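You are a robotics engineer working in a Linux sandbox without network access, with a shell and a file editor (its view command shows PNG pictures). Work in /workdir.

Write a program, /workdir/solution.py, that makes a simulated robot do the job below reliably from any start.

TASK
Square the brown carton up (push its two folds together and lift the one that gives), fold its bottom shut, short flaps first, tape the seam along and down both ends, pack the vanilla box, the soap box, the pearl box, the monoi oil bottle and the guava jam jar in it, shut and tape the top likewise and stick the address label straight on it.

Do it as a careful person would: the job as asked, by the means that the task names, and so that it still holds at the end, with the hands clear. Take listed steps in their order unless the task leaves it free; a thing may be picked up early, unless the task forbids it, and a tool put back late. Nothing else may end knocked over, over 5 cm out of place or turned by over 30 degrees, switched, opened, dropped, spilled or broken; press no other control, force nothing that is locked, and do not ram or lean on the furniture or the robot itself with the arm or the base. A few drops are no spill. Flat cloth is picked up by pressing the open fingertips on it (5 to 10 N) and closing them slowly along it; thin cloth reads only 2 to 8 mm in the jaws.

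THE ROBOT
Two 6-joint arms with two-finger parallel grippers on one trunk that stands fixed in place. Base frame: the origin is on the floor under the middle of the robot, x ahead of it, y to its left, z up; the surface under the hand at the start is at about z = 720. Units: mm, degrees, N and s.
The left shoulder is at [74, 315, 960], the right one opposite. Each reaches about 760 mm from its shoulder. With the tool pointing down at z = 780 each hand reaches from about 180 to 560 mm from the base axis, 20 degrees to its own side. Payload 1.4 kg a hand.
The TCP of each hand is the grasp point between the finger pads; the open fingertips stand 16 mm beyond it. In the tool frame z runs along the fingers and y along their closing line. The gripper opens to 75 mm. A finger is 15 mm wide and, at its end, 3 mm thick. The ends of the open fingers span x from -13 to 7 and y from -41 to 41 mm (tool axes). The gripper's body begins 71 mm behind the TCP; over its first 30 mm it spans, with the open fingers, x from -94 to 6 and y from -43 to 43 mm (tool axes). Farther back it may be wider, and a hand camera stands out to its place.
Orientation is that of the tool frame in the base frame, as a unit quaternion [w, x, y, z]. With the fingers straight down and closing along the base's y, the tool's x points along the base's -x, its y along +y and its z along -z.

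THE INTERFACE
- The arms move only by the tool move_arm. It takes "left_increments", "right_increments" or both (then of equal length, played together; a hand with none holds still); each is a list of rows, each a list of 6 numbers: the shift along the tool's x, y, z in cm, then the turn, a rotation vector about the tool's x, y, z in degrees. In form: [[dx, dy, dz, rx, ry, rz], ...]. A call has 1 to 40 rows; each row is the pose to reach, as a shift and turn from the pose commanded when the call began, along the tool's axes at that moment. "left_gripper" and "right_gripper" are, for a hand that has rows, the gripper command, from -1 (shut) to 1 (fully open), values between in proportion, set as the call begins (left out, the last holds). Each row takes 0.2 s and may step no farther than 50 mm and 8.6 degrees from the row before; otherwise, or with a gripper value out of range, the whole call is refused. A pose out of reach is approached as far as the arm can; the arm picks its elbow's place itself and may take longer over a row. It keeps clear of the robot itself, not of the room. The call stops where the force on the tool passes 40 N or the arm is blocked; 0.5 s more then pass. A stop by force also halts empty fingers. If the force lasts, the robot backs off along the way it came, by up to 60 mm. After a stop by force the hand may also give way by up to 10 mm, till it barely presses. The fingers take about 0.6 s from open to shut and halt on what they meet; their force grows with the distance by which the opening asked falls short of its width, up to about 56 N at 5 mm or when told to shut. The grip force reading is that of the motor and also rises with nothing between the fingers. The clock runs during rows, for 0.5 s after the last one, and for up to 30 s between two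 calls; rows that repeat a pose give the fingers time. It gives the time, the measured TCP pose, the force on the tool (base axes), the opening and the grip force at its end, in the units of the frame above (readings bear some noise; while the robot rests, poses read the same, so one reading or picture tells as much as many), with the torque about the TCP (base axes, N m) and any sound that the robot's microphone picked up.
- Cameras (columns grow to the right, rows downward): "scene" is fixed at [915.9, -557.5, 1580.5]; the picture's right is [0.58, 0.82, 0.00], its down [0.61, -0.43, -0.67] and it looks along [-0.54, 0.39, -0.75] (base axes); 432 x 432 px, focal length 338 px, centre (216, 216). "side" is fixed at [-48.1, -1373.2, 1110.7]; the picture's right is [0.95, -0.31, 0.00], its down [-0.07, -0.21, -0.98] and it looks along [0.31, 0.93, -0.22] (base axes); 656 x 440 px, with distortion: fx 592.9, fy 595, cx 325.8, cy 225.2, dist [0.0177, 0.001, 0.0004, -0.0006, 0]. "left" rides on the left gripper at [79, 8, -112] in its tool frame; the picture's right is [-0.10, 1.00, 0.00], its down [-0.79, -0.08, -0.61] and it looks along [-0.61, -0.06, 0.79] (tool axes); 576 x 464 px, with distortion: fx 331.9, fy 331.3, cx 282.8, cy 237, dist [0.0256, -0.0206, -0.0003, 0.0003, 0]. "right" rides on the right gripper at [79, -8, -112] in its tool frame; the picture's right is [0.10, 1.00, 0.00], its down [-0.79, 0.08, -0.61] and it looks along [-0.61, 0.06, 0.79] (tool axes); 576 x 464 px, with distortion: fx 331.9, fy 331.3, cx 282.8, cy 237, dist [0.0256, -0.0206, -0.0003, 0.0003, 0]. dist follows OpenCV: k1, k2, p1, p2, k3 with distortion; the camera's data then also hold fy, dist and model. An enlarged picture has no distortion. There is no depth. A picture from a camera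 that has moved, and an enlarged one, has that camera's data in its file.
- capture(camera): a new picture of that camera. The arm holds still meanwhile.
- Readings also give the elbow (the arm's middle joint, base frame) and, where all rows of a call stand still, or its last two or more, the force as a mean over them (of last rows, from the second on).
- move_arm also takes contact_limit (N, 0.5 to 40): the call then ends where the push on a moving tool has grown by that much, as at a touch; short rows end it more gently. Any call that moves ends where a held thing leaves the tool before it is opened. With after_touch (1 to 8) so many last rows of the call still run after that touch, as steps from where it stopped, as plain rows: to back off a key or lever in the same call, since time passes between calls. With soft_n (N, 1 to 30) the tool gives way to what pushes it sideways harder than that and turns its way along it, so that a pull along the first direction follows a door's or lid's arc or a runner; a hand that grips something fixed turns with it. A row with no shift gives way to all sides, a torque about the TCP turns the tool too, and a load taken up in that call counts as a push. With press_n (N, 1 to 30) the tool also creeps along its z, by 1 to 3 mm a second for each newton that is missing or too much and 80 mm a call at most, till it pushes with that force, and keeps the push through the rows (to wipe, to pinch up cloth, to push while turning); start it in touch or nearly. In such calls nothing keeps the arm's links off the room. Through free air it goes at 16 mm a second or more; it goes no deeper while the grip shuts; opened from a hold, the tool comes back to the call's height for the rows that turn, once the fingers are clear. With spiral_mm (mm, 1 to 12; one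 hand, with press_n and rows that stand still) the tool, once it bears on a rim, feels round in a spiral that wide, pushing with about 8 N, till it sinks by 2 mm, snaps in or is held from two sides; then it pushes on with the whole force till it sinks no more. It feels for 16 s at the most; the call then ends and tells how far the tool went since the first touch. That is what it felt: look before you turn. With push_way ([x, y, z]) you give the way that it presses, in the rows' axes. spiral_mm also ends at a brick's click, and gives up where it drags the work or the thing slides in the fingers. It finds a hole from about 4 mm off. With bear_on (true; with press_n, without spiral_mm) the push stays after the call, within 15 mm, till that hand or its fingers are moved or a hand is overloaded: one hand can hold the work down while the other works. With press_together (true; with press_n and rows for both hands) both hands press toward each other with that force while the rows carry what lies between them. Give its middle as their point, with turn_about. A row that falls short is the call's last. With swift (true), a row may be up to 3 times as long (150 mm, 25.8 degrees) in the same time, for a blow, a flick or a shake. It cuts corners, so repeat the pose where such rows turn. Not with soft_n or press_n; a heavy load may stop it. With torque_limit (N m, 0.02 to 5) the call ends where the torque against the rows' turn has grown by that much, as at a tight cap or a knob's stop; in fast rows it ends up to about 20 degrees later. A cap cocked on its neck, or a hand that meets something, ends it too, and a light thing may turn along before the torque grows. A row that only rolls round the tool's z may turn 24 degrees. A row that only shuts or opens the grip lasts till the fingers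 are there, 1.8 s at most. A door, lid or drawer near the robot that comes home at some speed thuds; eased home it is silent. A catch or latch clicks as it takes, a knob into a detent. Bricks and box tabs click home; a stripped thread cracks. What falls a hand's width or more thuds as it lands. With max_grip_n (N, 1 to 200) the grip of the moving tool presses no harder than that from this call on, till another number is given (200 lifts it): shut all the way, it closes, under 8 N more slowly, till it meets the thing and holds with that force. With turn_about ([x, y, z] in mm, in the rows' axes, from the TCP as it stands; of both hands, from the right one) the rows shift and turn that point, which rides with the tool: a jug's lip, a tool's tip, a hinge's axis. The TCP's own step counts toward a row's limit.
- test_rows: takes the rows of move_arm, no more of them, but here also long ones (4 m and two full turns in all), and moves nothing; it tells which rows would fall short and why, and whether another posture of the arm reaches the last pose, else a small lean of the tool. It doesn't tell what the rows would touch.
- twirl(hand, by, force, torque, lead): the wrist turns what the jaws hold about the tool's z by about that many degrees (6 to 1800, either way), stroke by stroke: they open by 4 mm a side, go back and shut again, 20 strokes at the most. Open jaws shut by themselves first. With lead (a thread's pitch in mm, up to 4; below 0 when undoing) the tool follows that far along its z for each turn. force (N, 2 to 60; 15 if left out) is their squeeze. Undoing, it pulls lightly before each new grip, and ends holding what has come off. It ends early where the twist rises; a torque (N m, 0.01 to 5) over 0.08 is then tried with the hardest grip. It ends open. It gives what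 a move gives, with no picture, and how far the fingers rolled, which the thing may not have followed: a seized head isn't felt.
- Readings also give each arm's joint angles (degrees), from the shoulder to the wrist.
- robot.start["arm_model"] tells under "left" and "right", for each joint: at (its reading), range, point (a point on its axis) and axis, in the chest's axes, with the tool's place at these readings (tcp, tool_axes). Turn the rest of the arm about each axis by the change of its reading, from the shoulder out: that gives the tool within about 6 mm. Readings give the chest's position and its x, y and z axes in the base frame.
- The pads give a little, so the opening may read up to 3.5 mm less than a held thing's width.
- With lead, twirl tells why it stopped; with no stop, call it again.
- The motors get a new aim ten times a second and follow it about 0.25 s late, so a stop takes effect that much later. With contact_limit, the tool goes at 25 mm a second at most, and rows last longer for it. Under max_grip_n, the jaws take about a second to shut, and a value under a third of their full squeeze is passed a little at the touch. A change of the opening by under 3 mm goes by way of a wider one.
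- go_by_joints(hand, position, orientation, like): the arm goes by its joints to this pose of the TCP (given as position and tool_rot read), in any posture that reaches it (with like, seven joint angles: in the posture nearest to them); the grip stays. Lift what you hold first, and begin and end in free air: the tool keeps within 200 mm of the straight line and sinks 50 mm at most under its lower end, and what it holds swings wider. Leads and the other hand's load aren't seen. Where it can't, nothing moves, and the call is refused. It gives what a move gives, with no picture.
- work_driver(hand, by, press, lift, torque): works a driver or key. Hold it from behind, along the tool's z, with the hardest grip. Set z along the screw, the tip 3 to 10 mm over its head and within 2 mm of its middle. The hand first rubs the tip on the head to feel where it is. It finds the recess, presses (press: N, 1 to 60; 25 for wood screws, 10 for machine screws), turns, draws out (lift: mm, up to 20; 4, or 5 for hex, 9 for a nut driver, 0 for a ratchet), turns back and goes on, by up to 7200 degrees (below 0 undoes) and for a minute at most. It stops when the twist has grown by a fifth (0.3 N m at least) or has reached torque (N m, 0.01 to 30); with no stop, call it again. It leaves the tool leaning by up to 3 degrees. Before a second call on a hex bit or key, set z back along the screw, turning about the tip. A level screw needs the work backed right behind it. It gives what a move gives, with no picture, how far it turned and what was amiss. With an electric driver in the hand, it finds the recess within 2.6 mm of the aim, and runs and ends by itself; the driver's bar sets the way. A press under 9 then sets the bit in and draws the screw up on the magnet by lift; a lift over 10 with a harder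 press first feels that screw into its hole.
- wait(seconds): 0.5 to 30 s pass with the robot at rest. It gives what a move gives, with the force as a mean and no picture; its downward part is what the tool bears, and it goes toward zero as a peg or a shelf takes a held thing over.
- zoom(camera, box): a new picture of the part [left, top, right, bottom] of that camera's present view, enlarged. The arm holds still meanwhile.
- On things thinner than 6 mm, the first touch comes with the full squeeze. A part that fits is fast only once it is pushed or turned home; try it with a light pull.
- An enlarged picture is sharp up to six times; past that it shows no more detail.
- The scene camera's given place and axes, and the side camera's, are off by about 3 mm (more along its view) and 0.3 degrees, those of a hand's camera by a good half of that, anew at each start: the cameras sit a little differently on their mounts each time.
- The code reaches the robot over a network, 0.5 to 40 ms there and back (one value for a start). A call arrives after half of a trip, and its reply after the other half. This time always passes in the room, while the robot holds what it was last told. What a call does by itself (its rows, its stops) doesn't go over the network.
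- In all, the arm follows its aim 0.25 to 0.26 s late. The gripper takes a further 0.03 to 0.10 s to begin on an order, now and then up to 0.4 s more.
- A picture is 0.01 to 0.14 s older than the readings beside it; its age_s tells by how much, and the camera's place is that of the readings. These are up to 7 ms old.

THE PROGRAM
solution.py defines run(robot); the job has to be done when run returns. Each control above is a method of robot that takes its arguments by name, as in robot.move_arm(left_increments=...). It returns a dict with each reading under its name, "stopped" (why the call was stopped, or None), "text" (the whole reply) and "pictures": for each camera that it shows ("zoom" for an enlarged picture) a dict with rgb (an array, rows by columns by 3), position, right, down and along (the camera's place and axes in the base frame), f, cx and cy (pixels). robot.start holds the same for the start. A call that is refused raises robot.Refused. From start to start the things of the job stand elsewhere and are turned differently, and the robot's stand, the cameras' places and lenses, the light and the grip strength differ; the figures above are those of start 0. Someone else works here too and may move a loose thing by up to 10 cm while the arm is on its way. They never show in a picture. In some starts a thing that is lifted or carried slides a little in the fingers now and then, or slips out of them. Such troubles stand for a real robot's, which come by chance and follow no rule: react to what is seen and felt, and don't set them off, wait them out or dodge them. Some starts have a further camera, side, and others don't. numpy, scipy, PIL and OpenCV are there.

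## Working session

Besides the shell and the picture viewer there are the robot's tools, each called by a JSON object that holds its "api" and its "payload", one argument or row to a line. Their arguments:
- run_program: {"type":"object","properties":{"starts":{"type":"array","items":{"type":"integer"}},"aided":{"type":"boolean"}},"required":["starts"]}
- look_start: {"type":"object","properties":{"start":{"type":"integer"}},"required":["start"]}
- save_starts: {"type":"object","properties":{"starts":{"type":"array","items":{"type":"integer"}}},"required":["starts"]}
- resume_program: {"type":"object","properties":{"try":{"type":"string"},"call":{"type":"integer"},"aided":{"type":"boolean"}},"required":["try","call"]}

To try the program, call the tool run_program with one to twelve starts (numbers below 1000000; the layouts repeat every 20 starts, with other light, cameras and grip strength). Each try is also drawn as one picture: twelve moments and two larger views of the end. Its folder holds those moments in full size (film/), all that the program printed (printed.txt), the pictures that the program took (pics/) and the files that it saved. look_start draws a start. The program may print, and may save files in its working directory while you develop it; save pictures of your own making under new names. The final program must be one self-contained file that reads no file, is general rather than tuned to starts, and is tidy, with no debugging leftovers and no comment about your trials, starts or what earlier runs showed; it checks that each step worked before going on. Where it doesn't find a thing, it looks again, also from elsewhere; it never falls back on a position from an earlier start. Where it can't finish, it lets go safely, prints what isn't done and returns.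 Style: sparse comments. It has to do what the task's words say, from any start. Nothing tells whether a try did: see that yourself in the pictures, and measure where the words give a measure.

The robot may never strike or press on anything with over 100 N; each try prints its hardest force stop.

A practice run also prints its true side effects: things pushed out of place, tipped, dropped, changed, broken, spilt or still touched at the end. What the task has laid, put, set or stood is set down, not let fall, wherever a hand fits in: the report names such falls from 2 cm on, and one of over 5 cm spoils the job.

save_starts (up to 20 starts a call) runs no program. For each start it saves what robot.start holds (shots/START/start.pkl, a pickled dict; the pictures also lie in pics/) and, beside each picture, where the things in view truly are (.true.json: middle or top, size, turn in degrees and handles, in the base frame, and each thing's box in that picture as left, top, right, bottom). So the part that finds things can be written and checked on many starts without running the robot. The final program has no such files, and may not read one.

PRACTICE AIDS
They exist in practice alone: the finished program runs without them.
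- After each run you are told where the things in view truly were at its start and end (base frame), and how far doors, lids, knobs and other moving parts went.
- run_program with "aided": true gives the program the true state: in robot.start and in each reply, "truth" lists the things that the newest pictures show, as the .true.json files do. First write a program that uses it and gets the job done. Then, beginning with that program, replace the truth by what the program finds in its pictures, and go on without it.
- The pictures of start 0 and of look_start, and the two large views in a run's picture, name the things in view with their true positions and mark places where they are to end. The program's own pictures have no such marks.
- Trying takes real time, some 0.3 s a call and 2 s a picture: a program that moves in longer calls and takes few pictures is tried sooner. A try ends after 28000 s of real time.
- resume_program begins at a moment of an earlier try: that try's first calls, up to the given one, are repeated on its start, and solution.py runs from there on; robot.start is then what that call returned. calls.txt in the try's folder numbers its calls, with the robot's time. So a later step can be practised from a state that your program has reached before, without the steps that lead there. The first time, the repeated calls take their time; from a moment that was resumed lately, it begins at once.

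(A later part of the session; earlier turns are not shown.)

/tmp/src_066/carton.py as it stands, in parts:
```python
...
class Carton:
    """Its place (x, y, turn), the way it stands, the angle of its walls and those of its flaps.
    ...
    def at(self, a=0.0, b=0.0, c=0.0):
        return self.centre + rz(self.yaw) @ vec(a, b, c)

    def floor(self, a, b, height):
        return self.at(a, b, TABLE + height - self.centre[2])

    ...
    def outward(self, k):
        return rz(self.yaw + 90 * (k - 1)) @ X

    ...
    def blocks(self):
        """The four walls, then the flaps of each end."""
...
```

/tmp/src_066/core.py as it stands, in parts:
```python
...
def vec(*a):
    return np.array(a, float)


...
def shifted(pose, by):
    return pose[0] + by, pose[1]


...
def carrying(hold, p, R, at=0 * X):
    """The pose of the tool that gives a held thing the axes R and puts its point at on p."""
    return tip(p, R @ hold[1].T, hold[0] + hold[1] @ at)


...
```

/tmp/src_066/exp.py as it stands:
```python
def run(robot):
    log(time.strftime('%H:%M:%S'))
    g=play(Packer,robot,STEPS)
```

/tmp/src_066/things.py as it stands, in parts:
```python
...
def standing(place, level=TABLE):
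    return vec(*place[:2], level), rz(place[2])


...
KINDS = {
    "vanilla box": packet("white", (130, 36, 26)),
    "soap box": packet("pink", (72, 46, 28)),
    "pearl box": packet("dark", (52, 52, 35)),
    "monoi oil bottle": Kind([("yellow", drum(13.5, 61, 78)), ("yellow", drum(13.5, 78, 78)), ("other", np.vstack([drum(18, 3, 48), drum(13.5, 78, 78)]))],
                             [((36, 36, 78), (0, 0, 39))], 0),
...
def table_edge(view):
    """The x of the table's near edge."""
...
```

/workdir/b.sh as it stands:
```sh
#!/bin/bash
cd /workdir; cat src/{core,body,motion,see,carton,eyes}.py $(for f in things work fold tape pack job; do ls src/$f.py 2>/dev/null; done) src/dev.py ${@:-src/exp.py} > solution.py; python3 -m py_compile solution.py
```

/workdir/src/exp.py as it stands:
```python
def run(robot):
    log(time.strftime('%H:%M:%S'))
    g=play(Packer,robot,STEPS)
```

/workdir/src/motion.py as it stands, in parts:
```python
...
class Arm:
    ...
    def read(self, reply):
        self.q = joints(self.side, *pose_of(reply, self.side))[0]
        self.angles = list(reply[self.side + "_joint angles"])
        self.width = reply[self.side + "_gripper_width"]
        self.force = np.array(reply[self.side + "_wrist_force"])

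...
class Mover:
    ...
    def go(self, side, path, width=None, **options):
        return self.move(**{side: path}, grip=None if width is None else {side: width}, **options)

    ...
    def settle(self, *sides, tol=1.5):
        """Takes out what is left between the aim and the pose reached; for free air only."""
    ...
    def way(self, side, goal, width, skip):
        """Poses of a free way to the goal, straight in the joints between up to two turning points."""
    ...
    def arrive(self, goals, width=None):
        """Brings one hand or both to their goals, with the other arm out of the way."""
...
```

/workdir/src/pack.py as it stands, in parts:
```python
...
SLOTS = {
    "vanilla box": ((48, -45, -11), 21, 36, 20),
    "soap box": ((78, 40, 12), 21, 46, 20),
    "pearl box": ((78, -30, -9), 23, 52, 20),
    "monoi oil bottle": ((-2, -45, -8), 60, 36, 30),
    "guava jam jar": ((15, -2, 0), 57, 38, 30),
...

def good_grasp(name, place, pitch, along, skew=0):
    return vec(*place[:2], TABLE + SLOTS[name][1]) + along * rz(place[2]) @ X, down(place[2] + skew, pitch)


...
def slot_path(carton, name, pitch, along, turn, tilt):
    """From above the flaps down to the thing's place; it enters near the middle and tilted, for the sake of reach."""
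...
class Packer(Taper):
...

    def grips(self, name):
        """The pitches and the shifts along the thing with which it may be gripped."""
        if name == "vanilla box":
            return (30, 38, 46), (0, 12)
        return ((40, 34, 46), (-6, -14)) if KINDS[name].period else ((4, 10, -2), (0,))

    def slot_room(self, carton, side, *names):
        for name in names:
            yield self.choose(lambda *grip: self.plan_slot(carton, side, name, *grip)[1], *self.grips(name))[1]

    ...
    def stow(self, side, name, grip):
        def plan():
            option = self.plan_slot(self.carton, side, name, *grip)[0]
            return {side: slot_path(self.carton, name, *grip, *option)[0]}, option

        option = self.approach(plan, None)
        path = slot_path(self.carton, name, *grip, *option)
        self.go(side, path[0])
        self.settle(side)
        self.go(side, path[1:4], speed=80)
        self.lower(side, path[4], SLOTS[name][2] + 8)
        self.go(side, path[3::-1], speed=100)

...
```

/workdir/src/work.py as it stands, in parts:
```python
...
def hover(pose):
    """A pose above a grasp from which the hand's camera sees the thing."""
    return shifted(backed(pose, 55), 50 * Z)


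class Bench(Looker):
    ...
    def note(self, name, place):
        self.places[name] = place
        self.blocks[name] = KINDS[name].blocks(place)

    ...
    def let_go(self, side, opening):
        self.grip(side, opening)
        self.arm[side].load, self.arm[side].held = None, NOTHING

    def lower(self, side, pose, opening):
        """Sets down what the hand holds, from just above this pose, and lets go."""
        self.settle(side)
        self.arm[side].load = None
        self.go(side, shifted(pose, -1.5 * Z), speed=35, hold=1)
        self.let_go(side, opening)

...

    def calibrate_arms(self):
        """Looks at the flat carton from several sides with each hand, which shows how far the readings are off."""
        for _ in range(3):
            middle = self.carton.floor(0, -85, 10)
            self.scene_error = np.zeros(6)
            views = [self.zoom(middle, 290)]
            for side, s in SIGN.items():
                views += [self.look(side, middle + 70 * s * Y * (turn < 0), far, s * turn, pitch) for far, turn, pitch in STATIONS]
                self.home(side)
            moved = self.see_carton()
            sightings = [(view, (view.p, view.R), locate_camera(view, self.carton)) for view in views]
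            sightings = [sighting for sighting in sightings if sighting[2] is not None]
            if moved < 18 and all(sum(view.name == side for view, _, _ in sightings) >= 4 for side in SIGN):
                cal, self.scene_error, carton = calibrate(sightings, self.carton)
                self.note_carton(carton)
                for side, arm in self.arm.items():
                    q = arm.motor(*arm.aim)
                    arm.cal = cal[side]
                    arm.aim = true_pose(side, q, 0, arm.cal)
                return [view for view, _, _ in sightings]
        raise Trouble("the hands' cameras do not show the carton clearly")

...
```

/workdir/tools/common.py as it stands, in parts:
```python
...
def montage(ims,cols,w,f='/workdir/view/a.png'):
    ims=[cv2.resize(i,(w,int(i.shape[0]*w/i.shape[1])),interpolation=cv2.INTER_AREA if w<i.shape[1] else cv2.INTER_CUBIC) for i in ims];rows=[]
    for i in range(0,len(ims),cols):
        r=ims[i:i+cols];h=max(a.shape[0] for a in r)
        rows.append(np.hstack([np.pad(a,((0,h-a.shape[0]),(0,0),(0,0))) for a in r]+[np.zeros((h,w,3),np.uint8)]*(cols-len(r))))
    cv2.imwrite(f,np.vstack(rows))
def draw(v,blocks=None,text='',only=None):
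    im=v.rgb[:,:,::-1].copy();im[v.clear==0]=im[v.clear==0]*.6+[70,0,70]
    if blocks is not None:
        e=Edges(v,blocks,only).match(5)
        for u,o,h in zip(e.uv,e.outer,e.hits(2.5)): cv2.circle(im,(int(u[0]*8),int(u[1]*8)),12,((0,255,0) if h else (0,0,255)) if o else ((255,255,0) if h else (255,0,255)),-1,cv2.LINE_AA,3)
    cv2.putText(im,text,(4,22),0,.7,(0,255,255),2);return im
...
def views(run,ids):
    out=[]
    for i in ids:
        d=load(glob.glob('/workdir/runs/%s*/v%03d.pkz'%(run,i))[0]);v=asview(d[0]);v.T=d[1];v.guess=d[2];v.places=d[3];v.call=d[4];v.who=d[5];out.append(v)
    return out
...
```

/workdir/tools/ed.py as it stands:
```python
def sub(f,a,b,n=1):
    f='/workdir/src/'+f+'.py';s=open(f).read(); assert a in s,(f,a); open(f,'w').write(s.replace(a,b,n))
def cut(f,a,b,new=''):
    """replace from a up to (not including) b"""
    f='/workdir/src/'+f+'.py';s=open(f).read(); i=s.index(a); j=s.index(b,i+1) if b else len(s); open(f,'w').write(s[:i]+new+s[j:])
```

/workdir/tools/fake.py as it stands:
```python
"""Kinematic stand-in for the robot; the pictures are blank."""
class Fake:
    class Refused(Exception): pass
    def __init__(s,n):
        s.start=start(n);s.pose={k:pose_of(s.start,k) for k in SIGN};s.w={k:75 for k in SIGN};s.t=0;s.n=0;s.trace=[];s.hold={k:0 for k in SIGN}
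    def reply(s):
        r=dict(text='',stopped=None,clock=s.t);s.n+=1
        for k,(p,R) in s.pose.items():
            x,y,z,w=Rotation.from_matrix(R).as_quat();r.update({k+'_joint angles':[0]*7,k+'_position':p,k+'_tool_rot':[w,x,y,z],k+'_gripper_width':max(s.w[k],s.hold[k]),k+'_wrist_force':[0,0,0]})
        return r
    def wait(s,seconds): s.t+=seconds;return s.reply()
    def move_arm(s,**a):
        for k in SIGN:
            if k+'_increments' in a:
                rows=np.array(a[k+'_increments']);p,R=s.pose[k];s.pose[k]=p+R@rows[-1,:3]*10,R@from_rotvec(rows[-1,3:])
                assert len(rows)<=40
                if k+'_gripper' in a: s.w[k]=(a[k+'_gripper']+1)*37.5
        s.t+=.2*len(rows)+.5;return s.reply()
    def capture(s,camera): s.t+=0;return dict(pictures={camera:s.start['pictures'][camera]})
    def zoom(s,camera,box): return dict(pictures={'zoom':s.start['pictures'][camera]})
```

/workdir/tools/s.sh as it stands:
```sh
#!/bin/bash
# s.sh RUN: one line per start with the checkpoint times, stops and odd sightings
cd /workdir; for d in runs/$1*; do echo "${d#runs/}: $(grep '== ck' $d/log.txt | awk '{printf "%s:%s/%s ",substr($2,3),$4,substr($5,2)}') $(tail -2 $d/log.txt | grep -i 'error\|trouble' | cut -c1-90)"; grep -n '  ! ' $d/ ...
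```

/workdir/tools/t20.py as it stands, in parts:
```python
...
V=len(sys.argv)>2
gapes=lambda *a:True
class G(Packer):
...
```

```bash
cd /workdir && cat > /tmp/e.py <<'EOF'
exec(open('tools/ed.py').read())
cut('work','    def lower(self','    def calibrate_arms','''    def lower(self, side, pose):
        """Sets down what the hand holds, from just above this pose; False if it is held up on the way."""
        arm = self.arm[side]
        self.settle(side)
        load, arm.load = arm.load, None
        self.go(side, shifted(pose, -1.5 * Z), speed=35, hold=1)
        arm.load = load
        return arm.pose[0][2] < pose[0][2] + 10

    def put(self, side, name, place, opening):
        pose = carrying(self.arm[side].hold, *standing(place))
        self.arrive({side: shifted(pose, 100 * Z)})
        self.go(side, shifted(pose, 20 * Z), speed=100)
        self.lower(side, pose)
        self.let_go(side, opening)
        self.note(name, place)
        self.go(side, [shifted(pose, 45 * Z), hover(pose)], speed=100)

''')
sub('pack','''        path = slot_path(self.carton, name, *grip, *option)
        self.go(side, path[0])
        self.settle(side)
        self.go(side, path[1:4], speed=80)
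        self.lower(side, path[4], SLOTS[name][2] + 8)
''','''        planned = slot_path(self.carton, name, *grip, *option)
        self.go(side, planned[0])
        self.settle(side)
        self.go(side, planned[1], speed=80)
        for along in (0, -8, 8, 0):
            path = [shifted(pose, along * self.carton.outward(1)) for pose in planned]
            self.go(side, path[2:4], speed=80)
            if self.lower(side, path[4]):
                break
            self.arm[side].bias = np.zeros(6)
        self.let_go(side, SLOTS[name][2] + 8)
''')
sub('pack','''        if name == "vanilla box":
            return (30, 38, 46), (0, 12)
        return ((40, 34, 46), (-6, -14)) if KINDS[name].period else ((4, 10, -2), (0,))
''','''        return GRIPS[name]
''')
sub('pack','''    def grips(self, name):
        """The pitches and the shifts along the thing with which it may be gripped."""
        return GRIPS[name]

''','')
sub('pack','*self.grips(name)','*GRIPS[name]',5)
sub('pack','''

def good_grasp''','''# The pitches, and the shifts along the thing, with which it may be gripped
GRIPS = {
    "vanilla box": ((30, 38, 46), (0, 12)),
    "soap box": ((40, 34, 46), (-6, -14)),
    "pearl box": ((40, 34, 46), (-6, -14)),
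    "monoi oil bottle": ((4, 9, 0), (0,)),
    "guava jam jar": ((7, 11, 4), (0,)),
}


def good_grasp''')
EOF
python3 /tmp/e.py; sed -i 's/^gapes=lambda \*a:True/tape_share=lambda *a:0/' tools/t20.py; ./b.sh; head -12 tools/common.py; (OMP_NUM_THREADS=1 python3 tools/t20.py '[0,1,2,3,4]' > /tmp/o1.txt 2>&1 &  OMP_NUM_THREADS=1 python3 tools/t20.py '[11,15,7,9,13]' > /tmp/o2.txt 2>&1; wait); cat /tmp/o1.txt /tmp/o2.txt | cut -c1-260
```

```text
import pickle,json,glob,sys,os,zlib,time
for _f in 'core body motion see carton eyes things work fold tape pack job'.split():
    if os.path.exists(f'/workdir/src/{_f}.py'): exec(compile(open(f'/workdir/src/{_f}.py').read(),_f+'.py','exec'))
STEPS=[s for _,ss in STAGES for s in ss]
np.set_printoptions(precision=1,suppress=True,linewidth=200)
def start(s): return pickle.load(open(f'/workdir/shots/{s}/start.pkl','rb'))
def truth(s):
    T={}
    for c in ['scene','left','right','side']:
        f=f'/workdir/shots/{s}/pics/000_{c}.true.json'
        if os.path.exists(f):
            for t in json.load(open(f))['things']: T.setdefault(t['name'],t)
# 0 edge 223 405,35,0 ?tape420,-377,9 0.37
   to_taping 433,-110,5 cpu1 drag433,-110,5:47
   pack_all 403,100,-30 cpu6 drag398,30,-105:66 drag403,100,-30:80
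   to_short 398,0,-90 cpu0 drag398,0,-90:106
   to_taping 433,-80,10 cpu27 drag416,-40,-40:69 drag433,-80,10:77
   t765 calls 379 cpu 54
# 1 edge 176 355,-15,0 ?tape373,-425,10 0.33
   square 355,-151,0 cpu2 slide0,-25
   fold_short 390,0,100 cpu2 REACH travel r -1
   to_taping 410,-110,5 cpu2 drag410,-110,5:46
   pack_all 400,-30,-100 cpu6 drag400,-30,-100:89
   to_taping 410,-80,15 cpu31 bring(410,-80,15):4 drag405,-55,-42:66 drag410,-80,15:71
   seal 411,-80,15 cpu5 slant(22):4 roller((0,0)):4 roller((-5,0)):4 roller((-5,0)):3
   to_label 430,40,-5 cpu1 label(-12,90):4
   t760 calls 384 cpu 66
# 2 edge 224 361,122,14 ?tape405,-266,1 0.30
   fold_short 384,0,100 cpu2 REACH travel r 0
   to_taping 434,-110,5 cpu1 drag434,-110,5:46
   pack_all 404,100,-30 cpu8 drag389,50,-110:18 drag404,100,-30:69
   to_short 399,0,-90 cpu0 drag399,0,-90:105
   to_taping 434,-80,10 cpu14 drag416,-40,-40:68 drag434,-80,10:77
   t788 calls 381 cpu 51
# 3 edge 370 491,6,3 ?tape586,-360,19 0.60
   to_taping 460,-140,0 cpu10 drag495,-70,45:36 drag460,-140,0:36
   seal 461,-140,0 cpu5 beside(-70,46):1 GAP tape 32
   pack_all 490,60,-30 cpu8 pack(46,0):-53 restage vani415,-330,-5 drag485,10,-100:27 drag490,60,-30:65 pack(34,-6):-4 restage pear415,280,-3 pack(9,0):-1 restage mono415,280,-3
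   to_short 465,0,-90 cpu0 drag465,0,-90:77
   to_taping 480,-140,0 cpu21 drag502,-70,-45:72 drag480,-140,0:56
   seal 482,-140,0 cpu5 beside(-70,46):1 GAP tape 31 CGAP roll 21
   t832 calls 421 cpu 61
# 4 edge 324 505,-15,0 ?tape528,-416,10 0.38
   square 505,-126,0 cpu1 REACH raise_walls r 0
   to_taping 434,-110,5 cpu1 drag434,-110,5:46
   pack_all 484,60,-30 cpu7 pack(46,0):-81 BODY put r -6 restage vani369,-330,-6 drag459,10,-105:38 drag484,60,-30:65 pack(34,-6):3 pick(-88):3 slot(0,0):4 pack(4,0):-8 restage mono369,330,6
   to_short 419,0,-90 cpu0 drag419,0,-90:82
   to_taping 434,-80,10 cpu30 drag456,-40,-40:42 drag434,-80,10:45
   t783 calls 399 cpu 57
# 11 edge 210 377,29,-4 ?tape501,-371,5 0.27
   to_taping 410,-110,5 cpu2 drag410,-110,5:55
   pack_all 390,100,-30 cpu7 drag395,30,-105:62 drag390,100,-30:81 pack(34,-6):-16 restage(10,0,0):-2 pick(-14):-2 restage soap290,430,59
   to_short 390,0,-90 cpu0 drag390,0,-90:104
   to_taping 390,-80,10 cpu30 bring(390,-80,10):3 drag390,-40,-40:84 drag390,-80,10:80
   seal 391,-80,10 cpu5 slant(22):3 roller((5,0)):-15 BODY shut_long l -1 BODY roll l -1 BODY roll l -1 BODY roll l -1 BODY roll l -1 roller((5,0)):-13
   t784 calls 391 cpu 58
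# 15 edge 214 347,112,8 ?tape444,-244,7 0.40
   fold_short 394,0,100 cpu2 REACH travel r -1
   to_taping 410,-80,5 cpu3 drag410,-80,5:41
   pack_all 394,100,-30 cpu8 drag389,50,-110:12 REACH travel r -2 drag394,100,-30:69
   to_short 390,0,-90 cpu0 drag390,0,-90:106
   to_taping 390,-80,10 cpu18 bring(390,-80,10):3 drag390,-40,-40:84 drag390,-80,10:80
   seal 391,-80,10 cpu5 slant(22):3 roller((5,0)):-15 BODY shut_long l -1 BODY roll l -1 BODY roll l -1 BODY roll l -1 BODY roll l -1 roller((5,0)):-13
   t765 calls 379 cpu 54
# 7 edge 318 509,110,3 ?tape550,-389,22 0.50
   square 487,-28,3 cpu3 slide-30,-25 REACH raise_walls r -3
   to_taping 428,-110,5 cpu1 drag428,-110,5:50
   pack_all 438,100,-30 cpu10 pack(46,12):-85 restage(30,-25,30):-5 pick(-101):-5 REACH pick r 0 REACH pick r -5 REACH travel r 0 restage vani363,-330,-6 drag433,30,-105:43 drag438,100,-30:71 pack(34,-6):-5 restage pear363,480,31
   to_short 413,0,-90 cpu0 drag413,0,-90:102
   to_taping 448,-140,5 cpu28 drag448,-140,5:39
   seal 449,-140,5 cpu5 beside(-90,46):4 CGAP roll 20
   to_label 428,40,-5 cpu0 label(-12,90):2
   t825 calls 414 cpu 61
# 9 edge 214 396,164,23 ?tape434,-241,11 0.39
   to_taping 410,-80,5 cpu2 drag410,-80,5:41
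   pack_all 394,100,-30 cpu7 drag389,70,-110:26 drag394,100,-30:66
   to_short 390,0,-90 cpu0 drag390,0,-90:106
   to_taping 430,-80,10 cpu11 drag380,-40,-40:90 step_toward(1,0,0):3 drag430,-80,10:77
   t763 calls 377 cpu 43
# 13 edge 263 489,162,-2
   to_taping 413,-80,10 cpu4 drag413,-80,10:49
   pack_all 403,100,-30 cpu6 drag398,50,-110:30 drag403,100,-30:67 pack(34,-6):0 restage soap308,380,48 pack(11,0):-78 restage guav308,330,37
   to_short 398,0,-90 cpu0 drag398,0,-90:106
   to_taping 433,-80,10 cpu11 drag416,-40,-40:69 drag424,-60,-15:83 drag399,-70,-2:98 drag433,-80,10:77
   to_label 433,40,-15 cpu0 label(0,90):4
   t840 calls 433 cpu 44
```

```bash
cd /workdir && ./b.sh
```

```text
(no output)
```

{"api": "run_program", "payload": {
  "starts": [41,51,35,43,47,44],
  "aided": true
}}

```text
start 41: the program ran to its end; ended at 1019 s after 590 calls; force stops 0; side effects: none; picture: runs/068_start41/film.png
truly, at the start (base frame, mm): brown carton middle [355.0, -15.0, 722.0], turned -90.0 degrees; vanilla box middle [448.0, -581.0, 733.0], turned 2.0 degrees; brown carton inside top [305.0, -15.0, 808.0], turned -90.0 degrees; soap box middle [385.0, 188.0, 734.0], turned 98.0 degrees; pearl box middle [334.0, 296.0, 737.0], turned 106.0 degrees; monoi oil bottle middle [276.0, 212.0, 759.0], turned -108.0 degrees; guava jam jar middle [409.0, 378.0, 753.0], turned -61.0 degrees; address label middle [515.0, 245.0, 795.0], turned -90.0 degrees; brown carton back wall middle [355.0, -185.0, 732.0], turned to 178.0 degrees (shut 90.0, open 0.0); brown carton back bottom flap middle [256.0, -185.0, 732.0], turned to 0.0 degrees (shut 90.0, open 0.0); brown carton front bottom flap middle [256.0, -15.0, 722.0], turned to 0.0 degrees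 (shut 90.0, open 0.0); brown carton left wall middle [355.0, 20.0, 729.0], turned to 2.0 degrees (shut 90.0, open 0.0); brown carton left bottom flap middle [260.0, 20.0, 729.0], turned to 0.0 degrees (shut 90.0, open 0.0); brown carton right wall middle [355.0, -220.0, 725.0], turned to 2.0 degrees (shut 90.0, open 0.0); brown carton right bottom flap middle [260.0, -220.0, 725.0], turned to -0.0 degrees (shut 90.0, open 0.0); brown carton back top flap middle [454.0, -185.0, 732.0], turned to 0.0 degrees (shut 90.0, open 0.0)
truly, at the end (base frame, mm): brown carton middle [428.0, -171.0, 777.0], turned -166.0 degrees; vanilla box middle [355.0, -50.0, 740.0], turned -166.0 degrees; brown carton inside top [408.0, -86.0, 728.0], turned -166.0 degrees; soap box middle [474.0, -38.0, 741.0], turned -166.0 degrees; pearl box middle [484.0, -106.0, 745.0], turned -166.0 degrees; monoi oil bottle middle [412.0, -133.0, 762.0], turned -97.0 degrees; guava jam jar middle [418.0, -91.0, 756.0], turned -59.0 degrees; address label middle [515.0, 245.0, 795.0], turned -90.0 degrees; blue tape gun middle [365.0, -425.0, 749.0], turned 8.0 degrees; brown carton front top flap middle [421.0, -139.0, 861.0], turned to 49.1 degrees (shut 90.0, open 0.0); brown carton right top flap middle [328.0, -104.0, 829.0], turned to 90.6 degrees (shut 90.0, open 0.0); brown carton right wall middle [286.0, -115.0, 777.0], turned to 87.8 degrees (shut 90.0, open 0.0)
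truly, parts that move: brown carton back wall turns from 90 (shut) to 0 (open) degrees: 178 at the start, 45 to 178 on the way, 92.2 at the end; brown carton back bottom flap turns from 90 (shut) to 0 (open) degrees: 0 at the start, 0 to 90.3 on the way, 90 at the end; brown carton front bottom flap turns from 90 (shut) to 0 (open) degrees: 0 at the start, -2.7 to 90.3 on the way, 90 at the end; brown carton left wall turns from 90 (shut) to 0 (open) degrees: 2 at the start, 2 to 93.5 on the way, 87.8 at the end; brown carton left bottom flap turns from 90 (shut) to 0 (open) degrees: 0 at the start, 0 to 147.3 on the way, 89.7 at the end; brown carton right wall turns from 90 (shut) to 0 (open) degrees: 2 at the start, 2 to 135 on the way, 87.8 at the end; brown carton right bottom flap turns from 90 (shut) to 0 (open) degrees: -0 at the start, -0 to 151.1 on the way, 89.7 at the end; brown carton back top flap turns from 90 (shut) to 0 (open) degrees: 0 at the start, -1.3 to 90.3 on the way, 52.8 at the end
olution.py", line 2453, in f
    if e and k not in ('zoom', 'capture'): log('  !', r['clock'], [x[:160] for x in e])
                                                      ~^^^^^^^^^
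KeyError: 'clock'

start 51: the program ran to its end; ended at 946 s after 547 calls; force stops 0; side effects: none; picture: runs/068_start51/film.png
truly, at the start (base frame, mm): brown carton middle [377.0, 29.0, 722.0], turned -94.0 degrees; vanilla box middle [484.0, -526.0, 733.0], turned -48.0 degrees; brown carton inside top [328.0, 33.0, 808.0], turned -94.0 degrees; soap box middle [467.0, 229.0, 734.0], turned -14.0 degrees; pearl box middle [507.0, 386.0, 737.0], turned -12.0 degrees; monoi oil bottle middle [431.0, 461.0, 759.0], turned 40.0 degrees; guava jam jar middle [286.0, 310.0, 753.0], turned 147.0 degrees; address label middle [602.0, 300.0, 795.0], turned -75.0 degrees; blue tape gun middle [515.0, -370.0, 749.0], turned 6.0 degrees; brown carton right wall middle [362.0, -176.0, 725.0], turned to 2.0 degrees (shut 90.0, open 0.0); brown carton right bottom flap middle [268.0, -168.0, 725.0], turned to -0.0 degrees (shut 90.0, open 0.0); brown carton back wall middle [365.0, -140.0, 732.0], turned to 178.0 degrees (shut 90.0, open 0.0); brown carton back bottom flap middle [266.0, -133.0, 732.0], turned to 0.0 degrees (shut 90.0, open 0.0); brown carton right top flap middle [457.0, -182.0, 725.0], turned to -0.0 degrees (shut 90.0, open 0.0); brown carton back top flap middle [463.0, -148.0, 732.0], turned to 0.0 degrees (shut 90.0, open 0.0)
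truly, at the end (base frame, mm): brown carton middle [410.0, -135.0, 777.0], turned -167.0 degrees; brown carton inside top [391.0, -51.0, 728.0], turned -167.0 degrees; soap box middle [455.0, 3.0, 741.0], turned 12.0 degrees; pearl box middle [470.0, -64.0, 745.0], turned 14.0 degrees; monoi oil bottle middle [396.0, -95.0, 763.0], turned 29.0 degrees; guava jam jar middle [398.0, -54.0, 756.0], turned 157.0 degrees; address label middle [602.0, 300.0, 795.0], turned -75.0 degrees; blue tape gun middle [513.0, -365.0, 749.0], turned 5.0 degrees; brown carton front top flap middle [402.0, -101.0, 859.0], turned to 53.4 degrees (shut 90.0, open 0.0)
truly, parts that move: brown carton right wall turns from 90 (shut) to 0 (open) degrees: 2 at the start, 2 to 135 on the way, 87.8 at the end; brown carton right bottom flap turns from 90 (shut) to 0 (open) degrees: -0 at the start, -0 to 147.6 on the way, 89.7 at the end; brown carton back wall turns from 90 (shut) to 0 (open) degrees: 178 at the start, 45 to 178 on the way, 92.2 at the end; brown carton back bottom flap turns from 90 (shut) to 0 (open) degrees: 0 at the start, 0 to 90.3 on the way, 90 at the end; brown carton right top flap turns from 90 (shut) to 0 (open) degrees: -0 at the start, -0 to 148 on the way, 90 at the end; brown carton back top flap turns from 90 (shut) to 0 (open) degrees: 0 at the start, -1 to 90.3 on the way, 53.4 at the end; brown carton left bottom flap turns from 90 (shut) to 0 (open) degrees: 0 at the start, 0 to 147.7 on the way, 89.7 at the end; brown carton front bottom flap turns from 90 (shut) to 0 (open) degrees: 0 at the start, -2.7 to 90.3 on the way, 90 at the end
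olution.py", line 2453, in f
    if e and k not in ('zoom', 'capture'): log('  !', r['clock'], [x[:160] for x in e])
                                                      ~^^^^^^^^^
KeyError: 'clock'

start 35: the program ran to its end; ended at 64 s after 29 calls; force stops 0; side effects: none; picture: runs/068_start35/film.png
truly, at the start (base frame, mm): brown carton middle [347.0, 112.0, 722.0], turned -82.0 degrees; vanilla box middle [510.0, -451.0, 733.0], turned -13.0 degrees; brown carton inside top [298.0, 105.0, 808.0], turned -82.0 degrees; soap box middle [366.0, 527.0, 734.0], turned -6.0 degrees; pearl box middle [442.0, 397.0, 737.0], turned 23.0 degrees; monoi oil bottle middle [514.0, 269.0, 759.0], turned 136.0 degrees; guava jam jar middle [309.0, 413.0, 753.0], turned 110.0 degrees; address label middle [588.0, 422.0, 795.0], turned -82.0 degrees; brown carton back bottom flap middle [274.0, -70.0, 732.0], turned to 0.0 degrees (shut 90.0, open 0.0); brown carton front bottom flap middle [249.0, 98.0, 722.0], turned to 0.0 degrees (shut 90.0, open 0.0); brown carton back wall middle [372.0, -56.0, 732.0], turned to 178.0 degrees (shut 90.0, open 0.0); brown carton left bottom flap middle [248.0, 133.0, 729.0], turned to 0.0 degrees (shut 90.0, open 0.0); brown carton right bottom flap middle [283.0, -104.0, 725.0], turned to -0.0 degrees (shut 90.0, open 0.0); brown carton left wall middle [342.0, 147.0, 729.0], turned to 2.0 degrees (shut 90.0, open 0.0); brown carton right wall middle [377.0, -91.0, 725.0], turned to 2.0 degrees (shut 90.0, open 0.0); brown carton back top flap middle [469.0, -42.0, 732.0], turned to 0.0 degrees (shut 90.0, open 0.0)
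truly, at the end (base frame, mm): brown carton middle [347.0, 112.0, 722.0], turned -82.0 degrees; vanilla box middle [510.0, -451.0, 733.0], turned -13.0 degrees; brown carton inside top [298.0, 105.0, 808.0], turned -82.0 degrees; soap box middle [366.0, 527.0, 734.0], turned -6.0 degrees; pearl box middle [442.0, 397.0, 737.0], turned 23.0 degrees; monoi oil bottle middle [514.0, 269.0, 759.0], turned 136.0 degrees; guava jam jar middle [309.0, 413.0, 753.0], turned 110.0 degrees; address label middle [588.0, 422.0, 795.0], turned -82.0 degrees; blue tape gun middle [449.0, -250.0, 749.0], turned 7.0 degrees; red tea towel middle [405.0, -769.0, 744.0]
truly, parts that move: brown carton back bottom flap turns from 90 (shut) to 0 (open) degrees: 0 at the start, 0 to 0 on the way, 0 at the end; brown carton front bottom flap turns from 90 (shut) to 0 (open) degrees: 0 at the start, 0 to 0 on the way, 0 at the end; brown carton back wall turns from 90 (shut) to 0 (open) degrees: 178 at the start, 178 to 178 on the way, 178 at the end; brown carton left bottom flap turns from 90 (shut) to 0 (open) degrees: 0 at the start, 0 to 0 on the way, 0 at the end; brown carton right bottom flap turns from 90 (shut) to 0 (open) degrees: -0 at the start, -0 to -0 on the way, -0 at the end; brown carton left wall turns from 90 (shut) to 0 (open) degrees: 2 at the start, 2 to 2 on the way, 2 at the end; brown carton right wall turns from 90 (shut) to 0 (open) degrees: 2 at the start, 2 to 2 on the way, 2 at the end; brown carton back top flap turns from 90 (shut) to 0 (open) degrees: 0 at the start, 0 to 0 on the way, 0 at the end
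    r = old(self, *a, **k); after(self, r, a, k); return r
  File "solution.py", line 1311, in see_carton
    raise Trouble("the carton is not to be found")
sol.Trouble: the carton is not to be found

start 43: the program ran to its end; ended at 656 s after 349 calls; force stops 0; side effects: none; picture: runs/068_start43/film.png
truly, at the start (base frame, mm): brown carton middle [491.0, 6.0, 722.0], turned -87.0 degrees; vanilla box middle [696.0, -559.0, 733.0], turned -4.0 degrees; brown carton inside top [442.0, 4.0, 808.0], turned -87.0 degrees; soap box middle [597.0, 310.0, 734.0], turned 3.0 degrees; pearl box middle [504.0, 431.0, 737.0], turned -10.0 degrees; monoi oil bottle middle [561.0, 198.0, 759.0], turned -173.0 degrees; guava jam jar middle [427.0, 404.0, 753.0], turned -156.0 degrees; address label middle [700.0, 337.0, 795.0], turned -106.0 degrees; brown carton front bottom flap middle [393.0, 2.0, 722.0], turned to 0.0 degrees (shut 90.0, open 0.0); brown carton left bottom flap middle [395.0, 37.0, 729.0], turned to 0.0 degrees (shut 90.0, open 0.0); brown carton back bottom flap middle [400.0, -168.0, 732.0], turned to 0.0 degrees (shut 90.0, open 0.0); brown carton right bottom flap middle [406.0, -203.0, 725.0], turned to -0.0 degrees (shut 90.0, open 0.0); brown carton left wall middle [490.0, 42.0, 729.0], turned to 2.0 degrees (shut 90.0, open 0.0); brown carton back wall middle [499.0, -163.0, 732.0], turned to 178.0 degrees (shut 90.0, open 0.0); brown carton right wall middle [501.0, -199.0, 725.0], turned to 2.0 degrees (shut 90.0, open 0.0); brown carton left top flap middle [585.0, 46.0, 729.0], turned to 0.0 degrees (shut 90.0, open 0.0)
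truly, at the end (base frame, mm): brown carton middle [454.0, 41.0, 777.0], turned 6.0 degrees; vanilla box middle [696.0, -559.0, 733.0], turned -4.0 degrees; brown carton inside top [463.0, -46.0, 728.0], turned 6.0 degrees; soap box middle [597.0, 310.0, 734.0], turned 3.0 degrees; pearl box middle [504.0, 431.0, 737.0], turned -10.0 degrees; monoi oil bottle middle [561.0, 198.0, 759.0], turned -173.0 degrees; guava jam jar middle [427.0, 404.0, 753.0], turned -156.0 degrees; address label middle [700.0, 337.0, 795.0], turned -106.0 degrees
truly, parts that move: brown carton front bottom flap turns from 90 (shut) to 0 (open) degrees: 0 at the start, -2.9 to 90.3 on the way, 90.1 at the end; brown carton left bottom flap turns from 90 (shut) to 0 (open) degrees: 0 at the start, 0 to 147 on the way, 89.8 at the end; brown carton back bottom flap turns from 90 (shut) to 0 (open) degrees: 0 at the start, -1.5 to 90.3 on the way, 89.9 at the end; brown carton right bottom flap turns from 90 (shut) to 0 (open) degrees: -0 at the start, -0 to 148 on the way, 89.8 at the end; brown carton left wall turns from 90 (shut) to 0 (open) degrees: 2 at the start, 2 to 93.5 on the way, 87.8 at the end; brown carton back wall turns from 90 (shut) to 0 (open) degrees: 178 at the start, 45 to 178 on the way, 92.2 at the end; brown carton right wall turns from 90 (shut) to 0 (open) degrees: 2 at the start, 2 to 135 on the way, 87.8 at the end; brown carton left top flap turns from 90 (shut) to 0 (open) degrees: 0 at the start, 0 to 0 on the way, 0 at the end

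                                   ~~~~~~~~~~~~~~~~^^^^^^^
  File "solution.py", line 2285, in turn_over
    raise Trouble("the carton does not turn over")
sol.Trouble: the carton does not turn over

start 47: the program ran to its end; ended at 629 s after 351 calls; force stops 0; side effects: none; picture: runs/068_start47/film.png
truly, at the start (base frame, mm): brown carton middle [508.0, 110.0, 722.0], turned -86.0 degrees; vanilla box middle [598.0, -545.0, 733.0], turned -101.0 degrees; brown carton inside top [458.0, 107.0, 808.0], turned -86.0 degrees; soap box middle [526.0, 409.0, 734.0], turned 165.0 degrees; pearl box middle [530.0, 291.0, 737.0], turned 79.0 degrees; monoi oil bottle middle [405.0, 310.0, 759.0], turned 10.0 degrees; guava jam jar middle [408.0, 381.0, 753.0], turned -163.0 degrees; address label middle [666.0, 331.0, 795.0], turned -107.0 degrees; brown carton back bottom flap middle [420.0, -66.0, 732.0], turned to 0.0 degrees (shut 90.0, open 0.0); brown carton right bottom flap middle [426.0, -101.0, 725.0], turned to -0.0 degrees (shut 90.0, open 0.0); brown carton front bottom flap middle [409.0, 104.0, 722.0], turned to 0.0 degrees (shut 90.0, open 0.0); brown carton left bottom flap middle [411.0, 139.0, 729.0], turned to 0.0 degrees (shut 90.0, open 0.0); brown carton back wall middle [519.0, -60.0, 732.0], turned to 178.0 degrees (shut 90.0, open 0.0); brown carton right wall middle [521.0, -95.0, 725.0], turned to 2.0 degrees (shut 90.0, open 0.0); brown carton left wall middle [506.0, 145.0, 729.0], turned to 2.0 degrees (shut 90.0, open 0.0); brown carton back top flap middle [617.0, -53.0, 732.0], turned to 0.0 degrees (shut 90.0, open 0.0)
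truly, at the end (base frame, mm): brown carton middle [437.0, 48.0, 777.0], turned 2.0 degrees; vanilla box middle [598.0, -545.0, 733.0], turned -101.0 degrees; brown carton inside top [440.0, -39.0, 728.0], turned 2.0 degrees; soap box middle [526.0, 409.0, 734.0], turned 165.0 degrees; pearl box middle [530.0, 291.0, 737.0], turned 79.0 degrees; monoi oil bottle middle [405.0, 310.0, 759.0], turned 10.0 degrees; guava jam jar middle [408.0, 381.0, 753.0], turned -163.0 degrees; address label middle [666.0, 331.0, 795.0], turned -107.0 degrees; blue tape gun middle [538.0, -376.0, 749.0], turned 3.0 degrees; brown carton back top flap middle [450.0, -124.0, 876.0], turned to 1.3 degrees (shut 90.0, open 0.0)
truly, parts that move: brown carton back bottom flap turns from 90 (shut) to 0 (open) degrees: 0 at the start, 0 to 90.3 on the way, 90 at the end; brown carton right bottom flap turns from 90 (shut) to 0 (open) degrees: -0 at the start, -0 to 148.4 on the way, 89.8 at the end; brown carton front bottom flap turns from 90 (shut) to 0 (open) degrees: 0 at the start, -3.3 to 90.3 on the way, 90 at the end; brown carton left bottom flap turns from 90 (shut) to 0 (open) degrees: 0 at the start, 0 to 146.2 on the way, 89.7 at the end; brown carton back wall turns from 90 (shut) to 0 (open) degrees: 178 at the start, 45 to 178 on the way, 92.3 at the end; brown carton right wall turns from 90 (shut) to 0 (open) degrees: 2 at the start, 2 to 135 on the way, 87.7 at the end; brown carton left wall turns from 90 (shut) to 0 (open) degrees: 2 at the start, 2 to 93.5 on the way, 87.7 at the end; brown carton back top flap turns from 90 (shut) to 0 (open) degrees: 0 at the start, 0 to 3.9 on the way, 1.3 at the end

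                                   ~~~~~~~~~~~~~~~~^^^^^^^
  File "solution.py", line 2285, in turn_over
    raise Trouble("the carton does not turn over")
sol.Trouble: the carton does not turn over

start 44: the program ran to its end; ended at 1175 s after 658 calls; force stops 0; side effects: none; picture: runs/068_start44/film.png
truly, at the start (base frame, mm): brown carton middle [505.0, -15.0, 722.0], turned -90.0 degrees; vanilla box middle [598.0, -626.0, 733.0], turned 85.0 degrees; brown carton inside top [455.0, -15.0, 808.0], turned -90.0 degrees; soap box middle [423.0, 372.0, 734.0], turned -88.0 degrees; pearl box middle [570.0, 337.0, 737.0], turned -66.0 degrees; monoi oil bottle middle [371.0, 208.0, 759.0], turned 152.0 degrees; guava jam jar middle [494.0, 256.0, 753.0], turned -117.0 degrees; address label middle [665.0, 245.0, 795.0], turned -90.0 degrees; brown carton front bottom flap middle [406.0, -15.0, 722.0], turned to 0.0 degrees (shut 90.0, open 0.0); brown carton left bottom flap middle [410.0, 20.0, 729.0], turned to 0.0 degrees (shut 90.0, open 0.0); brown carton back bottom flap middle [406.0, -185.0, 732.0], turned to 0.0 degrees (shut 90.0, open 0.0); brown carton right bottom flap middle [410.0, -220.0, 725.0], turned to -0.0 degrees (shut 90.0, open 0.0); brown carton left wall middle [505.0, 20.0, 729.0], turned to 2.0 degrees (shut 90.0, open 0.0); brown carton back wall middle [505.0, -185.0, 732.0], turned to 178.0 degrees (shut 90.0, open 0.0); brown carton right wall middle [505.0, -220.0, 725.0], turned to 2.0 degrees (shut 90.0, open 0.0)
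truly, at the end (base frame, mm): brown carton middle [459.0, -172.0, 777.0], turned -170.0 degrees; vanilla box middle [385.0, -49.0, 740.0], turned 9.0 degrees; brown carton inside top [444.0, -86.0, 728.0], turned -170.0 degrees; soap box middle [513.0, -35.0, 741.0], turned -168.0 degrees; pearl box middle [525.0, -100.0, 745.0], turned -78.0 degrees; monoi oil bottle middle [440.0, -134.0, 762.0], turned 124.0 degrees; guava jam jar middle [449.0, -91.0, 756.0], turned -99.0 degrees; address label middle [439.0, -61.0, 835.0], turned -85.0 degrees
truly, parts that move: brown carton front bottom flap turns from 90 (shut) to 0 (open) degrees: 0 at the start, -2.6 to 90.3 on the way, 90 at the end; brown carton left bottom flap turns from 90 (shut) to 0 (open) degrees: 0 at the start, 0 to 146.7 on the way, 89.7 at the end; brown carton back bottom flap turns from 90 (shut) to 0 (open) degrees: 0 at the start, 0 to 90.3 on the way, 90 at the end; brown carton right bottom flap turns from 90 (shut) to 0 (open) degrees: -0 at the start, -0 to 148.3 on the way, 89.7 at the end; brown carton left wall turns from 90 (shut) to 0 (open) degrees: 2 at the start, 2 to 94.1 on the way, 87.8 at the end; brown carton back wall turns from 90 (shut) to 0 (open) degrees: 178 at the start, 45 to 178 on the way, 92.2 at the end; brown carton right wall turns from 90 (shut) to 0 (open) degrees: 2 at the start, 2 to 135 on the way, 87.8 at the end; brown carton left top flap turns from 90 (shut) to 0 (open) degrees: 0 at the start, 0 to 140.3 on the way, 90 at the end
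```

```bash
cd /workdir; sed -i "s/if e and k not in ('zoom', 'capture'): log('  !', r\['clock'\]/if e and k not in ('zoom', 'capture'): log('  !', NOW['clock']/" src/dev.py; tools/s.sh 068 200 5; sed -n 12,80p tools/common.py; cat runs/068_start35/log.txt | cut -c1-150 | head -40
```

```text
068_start35:  
068_start41: 01:50/85 02:91/172 03:113/201 04:137/253 05:151/280 06:292/533 07:317/585 08:457/787 09:457/787 10:482/838 11:523/916  
565:  ! 942.5 ['stopped in row 3 (left hand): the arm was blocked (hand on something outside); the commanded pose is now the measured one']
594:  ! 985.6 ["left hand out of reach, approached as far as the arm can: row 1 (row 1: the arm would meet the robot's body; short by 3.0 mm and 0.0 degrees)"]
582:  SAW v118 72/73/73 upright [397.5 -89.7  13.5] w85 47,90,50,85 90,90,90,90 off 10 
068_start43: 01:52/89 02:83/164 03:105/194 04:132/250 05:162/310 06:245/470  
286:  SAW v67 93 upright [487.1 -41.3  12. ] w88 -1,1,1,0 90,90,90,90 off 11 
309:  SAW v72 94 upright [488.4 -41.3  10.2] w88 -2,3,2,-1 90,90,90,90 off 13 
332:  SAW v77 95 upright [465.1 -46.6   5.8] w88 1,0,1,0 90,90,90,90 off 13 
068_start44: 01:49/78 02:80/157 03:109/200 04:134/256 05:149/283 06:231/442 07:256/487 08:420/727 09:434/744 10:459/797 11:491/871 12:577/1024 13:577/1024 14:658/1175  
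271:  ! 511.8 ["right hand out of reach, approached as far as the arm can: row 6 (row 6: the arm would meet the robot's body; short by 14.0 mm and 0.0 degrees)"]
607:  ! 1036.3 ['stopped in row 2 (left hand): the held thing left the tool; the commanded pose is now the measured one']
67:  SAW v29 94/94 lying [ 500.5 -130.7    0.2] w94 0,0,-1,-2 1,1,0,-2 off 11 
94:  SAW v36 93/92 legs [411.7   3.5  90.5] w91 -1,-1,1,-1 0,0,1,0 off 100 
134:  SAW v46 84 legs [ 419.5 -131.     0.2] w92 -3,87,0,90 1,2,-1,0 off 10 
224:  SAW v54 88 legs [ 409.4 -115.8    2.7] w92 90,90,90,90 1,2,0,-1 off 10 
310:  SAW v70 87 upright [ 444.   -20.9 -105.5] w88 -2,-1,0,1 90,90,90,90 off 12 
068_start47: 01:48/76 02:88/164 03:110/194 04:135/243 05:163/283 06:249/437  
73:  SAW v32 98/98 lying [517.6 -27.4   4.6] w94 0,-1,-2,-1 1,-1,-1,1 off 10 
289:  SAW v69 98 upright [439.9 -39.1   1.3] w88 3,1,-1,0 90,90,90,90 off 13 
335:  SAW v79 66/99/99 upright [443.1 -39.1   2.3] w88 3,1,1,0 90,90,90,90 off 16 
068_start51: 01:50/84 02:81/160 03:103/189 04:127/239 05:141/266 06:226/426 07:249/471 08:421/699 09:435/715 10:460/768 11:487/831  
551:  ! 916.7 ["left hand out of reach, approached as far as the arm can: row 1 (row 1: the arm would meet the robot's body; short by 12.0 mm and 2.0 degrees)"]
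68:  SAW v29 97/97 lying [365.8 -86.8  -4. ] w94 0,-1,0,0 0,0,-1,2 off 11 
            for t in json.load(open(f))['things']: T.setdefault(t['name'],t)
    return T
def flat(T):
    if 'brown carton' in T: t=T['brown carton'];return vec(*t['centre'][:2],t['yaw']+90)
    t=T['brown carton back wall'];a=t['axis'];yaw=np.degrees(np.arctan2(-a[1],-a[0]))
    return vec(*(vec(*t['centre'])+rz(yaw)@vec(0,170,-10))[:2],yaw)
def load(f): return pickle.loads(zlib.decompress(open(f,'rb').read()))
def asview(d):
    v=View.__new__(View);v.__dict__.update(d);v.maps={};return v
def montage(ims,cols,w,f='/workdir/view/a.png'):
    ims=[cv2.resize(i,(w,int(i.shape[0]*w/i.shape[1])),interpolation=cv2.INTER_AREA if w<i.shape[1] else cv2.INTER_CUBIC) for i in ims];rows=[]
    for i in range(0,len(ims),cols):
        r=ims[i:i+cols];h=max(a.shape[0] for a in r)
        rows.append(np.hstack([np.pad(a,((0,h-a.shape[0]),(0,0),(0,0))) for a in r]+[np.zeros((h,w,3),np.uint8)]*(cols-len(r))))
    cv2.imwrite(f,np.vstack(rows))
def draw(v,blocks=None,text='',only=None):
    im=v.rgb[:,:,::-1].copy();im[v.clear==0]=im[v.clear==0]*.6+[70,0,70]
    if blocks is not None:
        e=Edges(v,blocks,only).match(5)
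        for u,o,h in zip(e.uv,e.outer,e.hits(2.5)): cv2.circle(im,(int(u[0]*8),int(u[1]*8)),12,((0,255,0) if h else (0,0,255)) if o else ((255,255,0) if h else (255,0,255)),-1,cv2.LINE_AA,3)
    cv2.putText(im,text,(4,22),0,.7,(0,255,255),2);return im
GUNS={0:(424,-371,10),1:(374,-421,10),5:(435,-401,17)}
def trueplace(T,name):
    t=T.get({'label':'address label','tape gun':'blue tape gun'}.get(name,name))
    return None if t is None else vec(*t['centre'][:2],t['yaw']+90*(name=='label'))
def drawthing(im,v,name,place,col=(0,255,255)):
    for sh,pts in KINDS[name].parts: cv2.polylines(im,[cv2.convexHull(np.int32(8*v.project(stood(pts+TABLE*Z,place[None])[0])))],True,col,1,cv2.LINE_AA,3)
def views(run,ids):
    out=[]
    for i in ids:
        d=load(glob.glob('/workdir/runs/%s*/v%03d.pkz'%(run,i))[0]);v=asview(d[0]);v.T=d[1];v.guess=d[2];v.places=d[3];v.call=d[4];v.who=d[5];out.append(v)
    return out
def ascarton(d):
    c=Carton.__new__(Carton);c.__dict__.update(d);return c
def trueflaps(T,c):
    out=np.full(4,np.nan)
    for n,t in T.items():
        if n.endswith('flap') and t['pivot'][2]>c.centre[2]+20:
            d=vec(*t['pivot'])-c.centre;out[np.argmax([unit(d*[1,1,0])@c.outward(k) for k in range(4)])]=t['now']
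    return out
def groups(run):
    V=views(run,sorted(int(f[-7:-4]) for f in glob.glob('/workdir/runs/%s*/v*.pkz'%run)));G=[]
    for v in V:
        if 'see_carton' not in v.who or 'look' in v.who: continue
        if v.name=='scene':G.append([v])
        elif G:G[-1].append(v)
    return G
03:43:38
== 0 survey
m1 t2 home/travel l e-1,1,-2 F0,2,1  addr=588,422,795,-82,0 brow=347,112,722,-82,0 bbf=0 btf=0 fbf=0 i=0 lbf=0 rbf=0 rw=2 guav=309,413,753,110,0 mono=
m2 t5 home/travel r e-2,0,-1 F2,0,2  blue=449,-250,749,7,0 red=405,-769,744,0,0
m5 t11 arrive/travel l e0,0,0 F-3,2,-1  ftf=0 ltf=0
m7 t14 home/travel l e1,-4,-4 F1,1,-1  
m8 t17 arrive/travel r e-2,0,0 F-2,-2,-2  rtf=0
m10 t20 home/travel r e-2,1,1 F2,-1,1  
m12 t27 arrive/travel l e-1,-1,-1 F-2,4,-2  
m14 t31 home/travel l e0,0,-1 F0,2,1  
m15 t34 arrive/travel r e-1,2,0 F-4,-1,-2  cart=671,112,853,-94,0
m17 t37 home/travel r e0,0,0 F1,-1,1  
m19 t43 arrive/travel l e-2,1,0 F-4,1,-1  labe=614,426,757,-82,0
m21 t47 home/travel l e1,2,-1 F1,1,0  
m22 t50 arrive/travel r e2,1,0 F0,0,0  
m24 t54 home/travel r e-2,1,-1 F1,-1,0  
Traceback (most recent call last):
  File "solution.py", line 2516, in play
    name(g) if callable(name) else getattr(g, name)(*args)
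                                   ~~~~~~~~~~~~~~~~^^^^^^^
  File "solution.py", line 1438, in survey
    self.see_carton()
    ~~~~~~~~~~~~~~~^^
  File "solution.py", line 2474, in new
    r = old(self, *a, **k); after(self, r, a, k); return r
  File "solution.py", line 1311, in see_carton
    raise Trouble("the carton is not to be found")
sol.Trouble: the carton is not to be found

m26 t57 give_up l e-4,16,1 F-1,-2,-2  
m27 t59 give_up r e11,-12,-1 F-1,2,-1  
m28 t61 home/travel l e-2,1,1 F0,2,2  
m29 t64 home/travel r e-1,-2,-1 F0,-2,0  
```

```bash
cd /workdir && cat > /tmp/a.py <<'EOF'
exec(open('tools/common.py').read())
V=views('068_start35',range(1,12))
for v in V: print(v.id,v.name,v.who,v.guess and v.guess['place'],v.p)
c=Carton((347,112,8))
ims=[draw(V[k],c.blocks(),str(k+1)) for k in (0,1,2,3,4,5)]
montage(ims,3,520)
v=V[0];hsv=cv2.cvtColor(np.float32(v.rgb)/255,cv2.COLOR_RGB2HSV)
for p in [c.floor(0,-60,8),c.floor(-100,-100,8),vec(300,-400,720)]: print(v.at(hsv,p[None]))
print(table_edge(v))
EOF
python3 /tmp/a.py
```

```text
1 scene survey None [ -32.4  830.1 1386.8]
2 scene survey/see_carton [519.  124.    1.5] [ -32.4  830.1 1386.8]
3 left see_carton/look [519.  124.    1.5] [ 274.6  196.6 1041.2]
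4 right see_carton/look [519.  124.    1.5] [ 291.9 -145.6 1041.1]
5 scene survey/see_carton [519.  124.    1.5] [ -32.4  830.1 1386.8]
6 left see_carton/look [519.  124.    1.5] [ 227.2   25.  1040. ]
7 right see_carton/look [519.  124.    1.5] [ 439.9 -240.6 1041.3]
8 scene survey/see_carton [519.  124.    1.5] [ -32.4  830.1 1386.8]
9 left see_carton/look [519.  124.    1.5] [ 407.2  310.9 1041.3]
10 right see_carton/look [519.  124.    1.5] [ 231.1   18.5 1040.9]
11 scene survey/see_carton [519.  124.    1.5] [ -32.4  830.1 1386.8]
[[34.5  0.5  0.8]]
[[35.8  0.5  0.9]]
[[21.8  0.2  0.3]]
478.0
```

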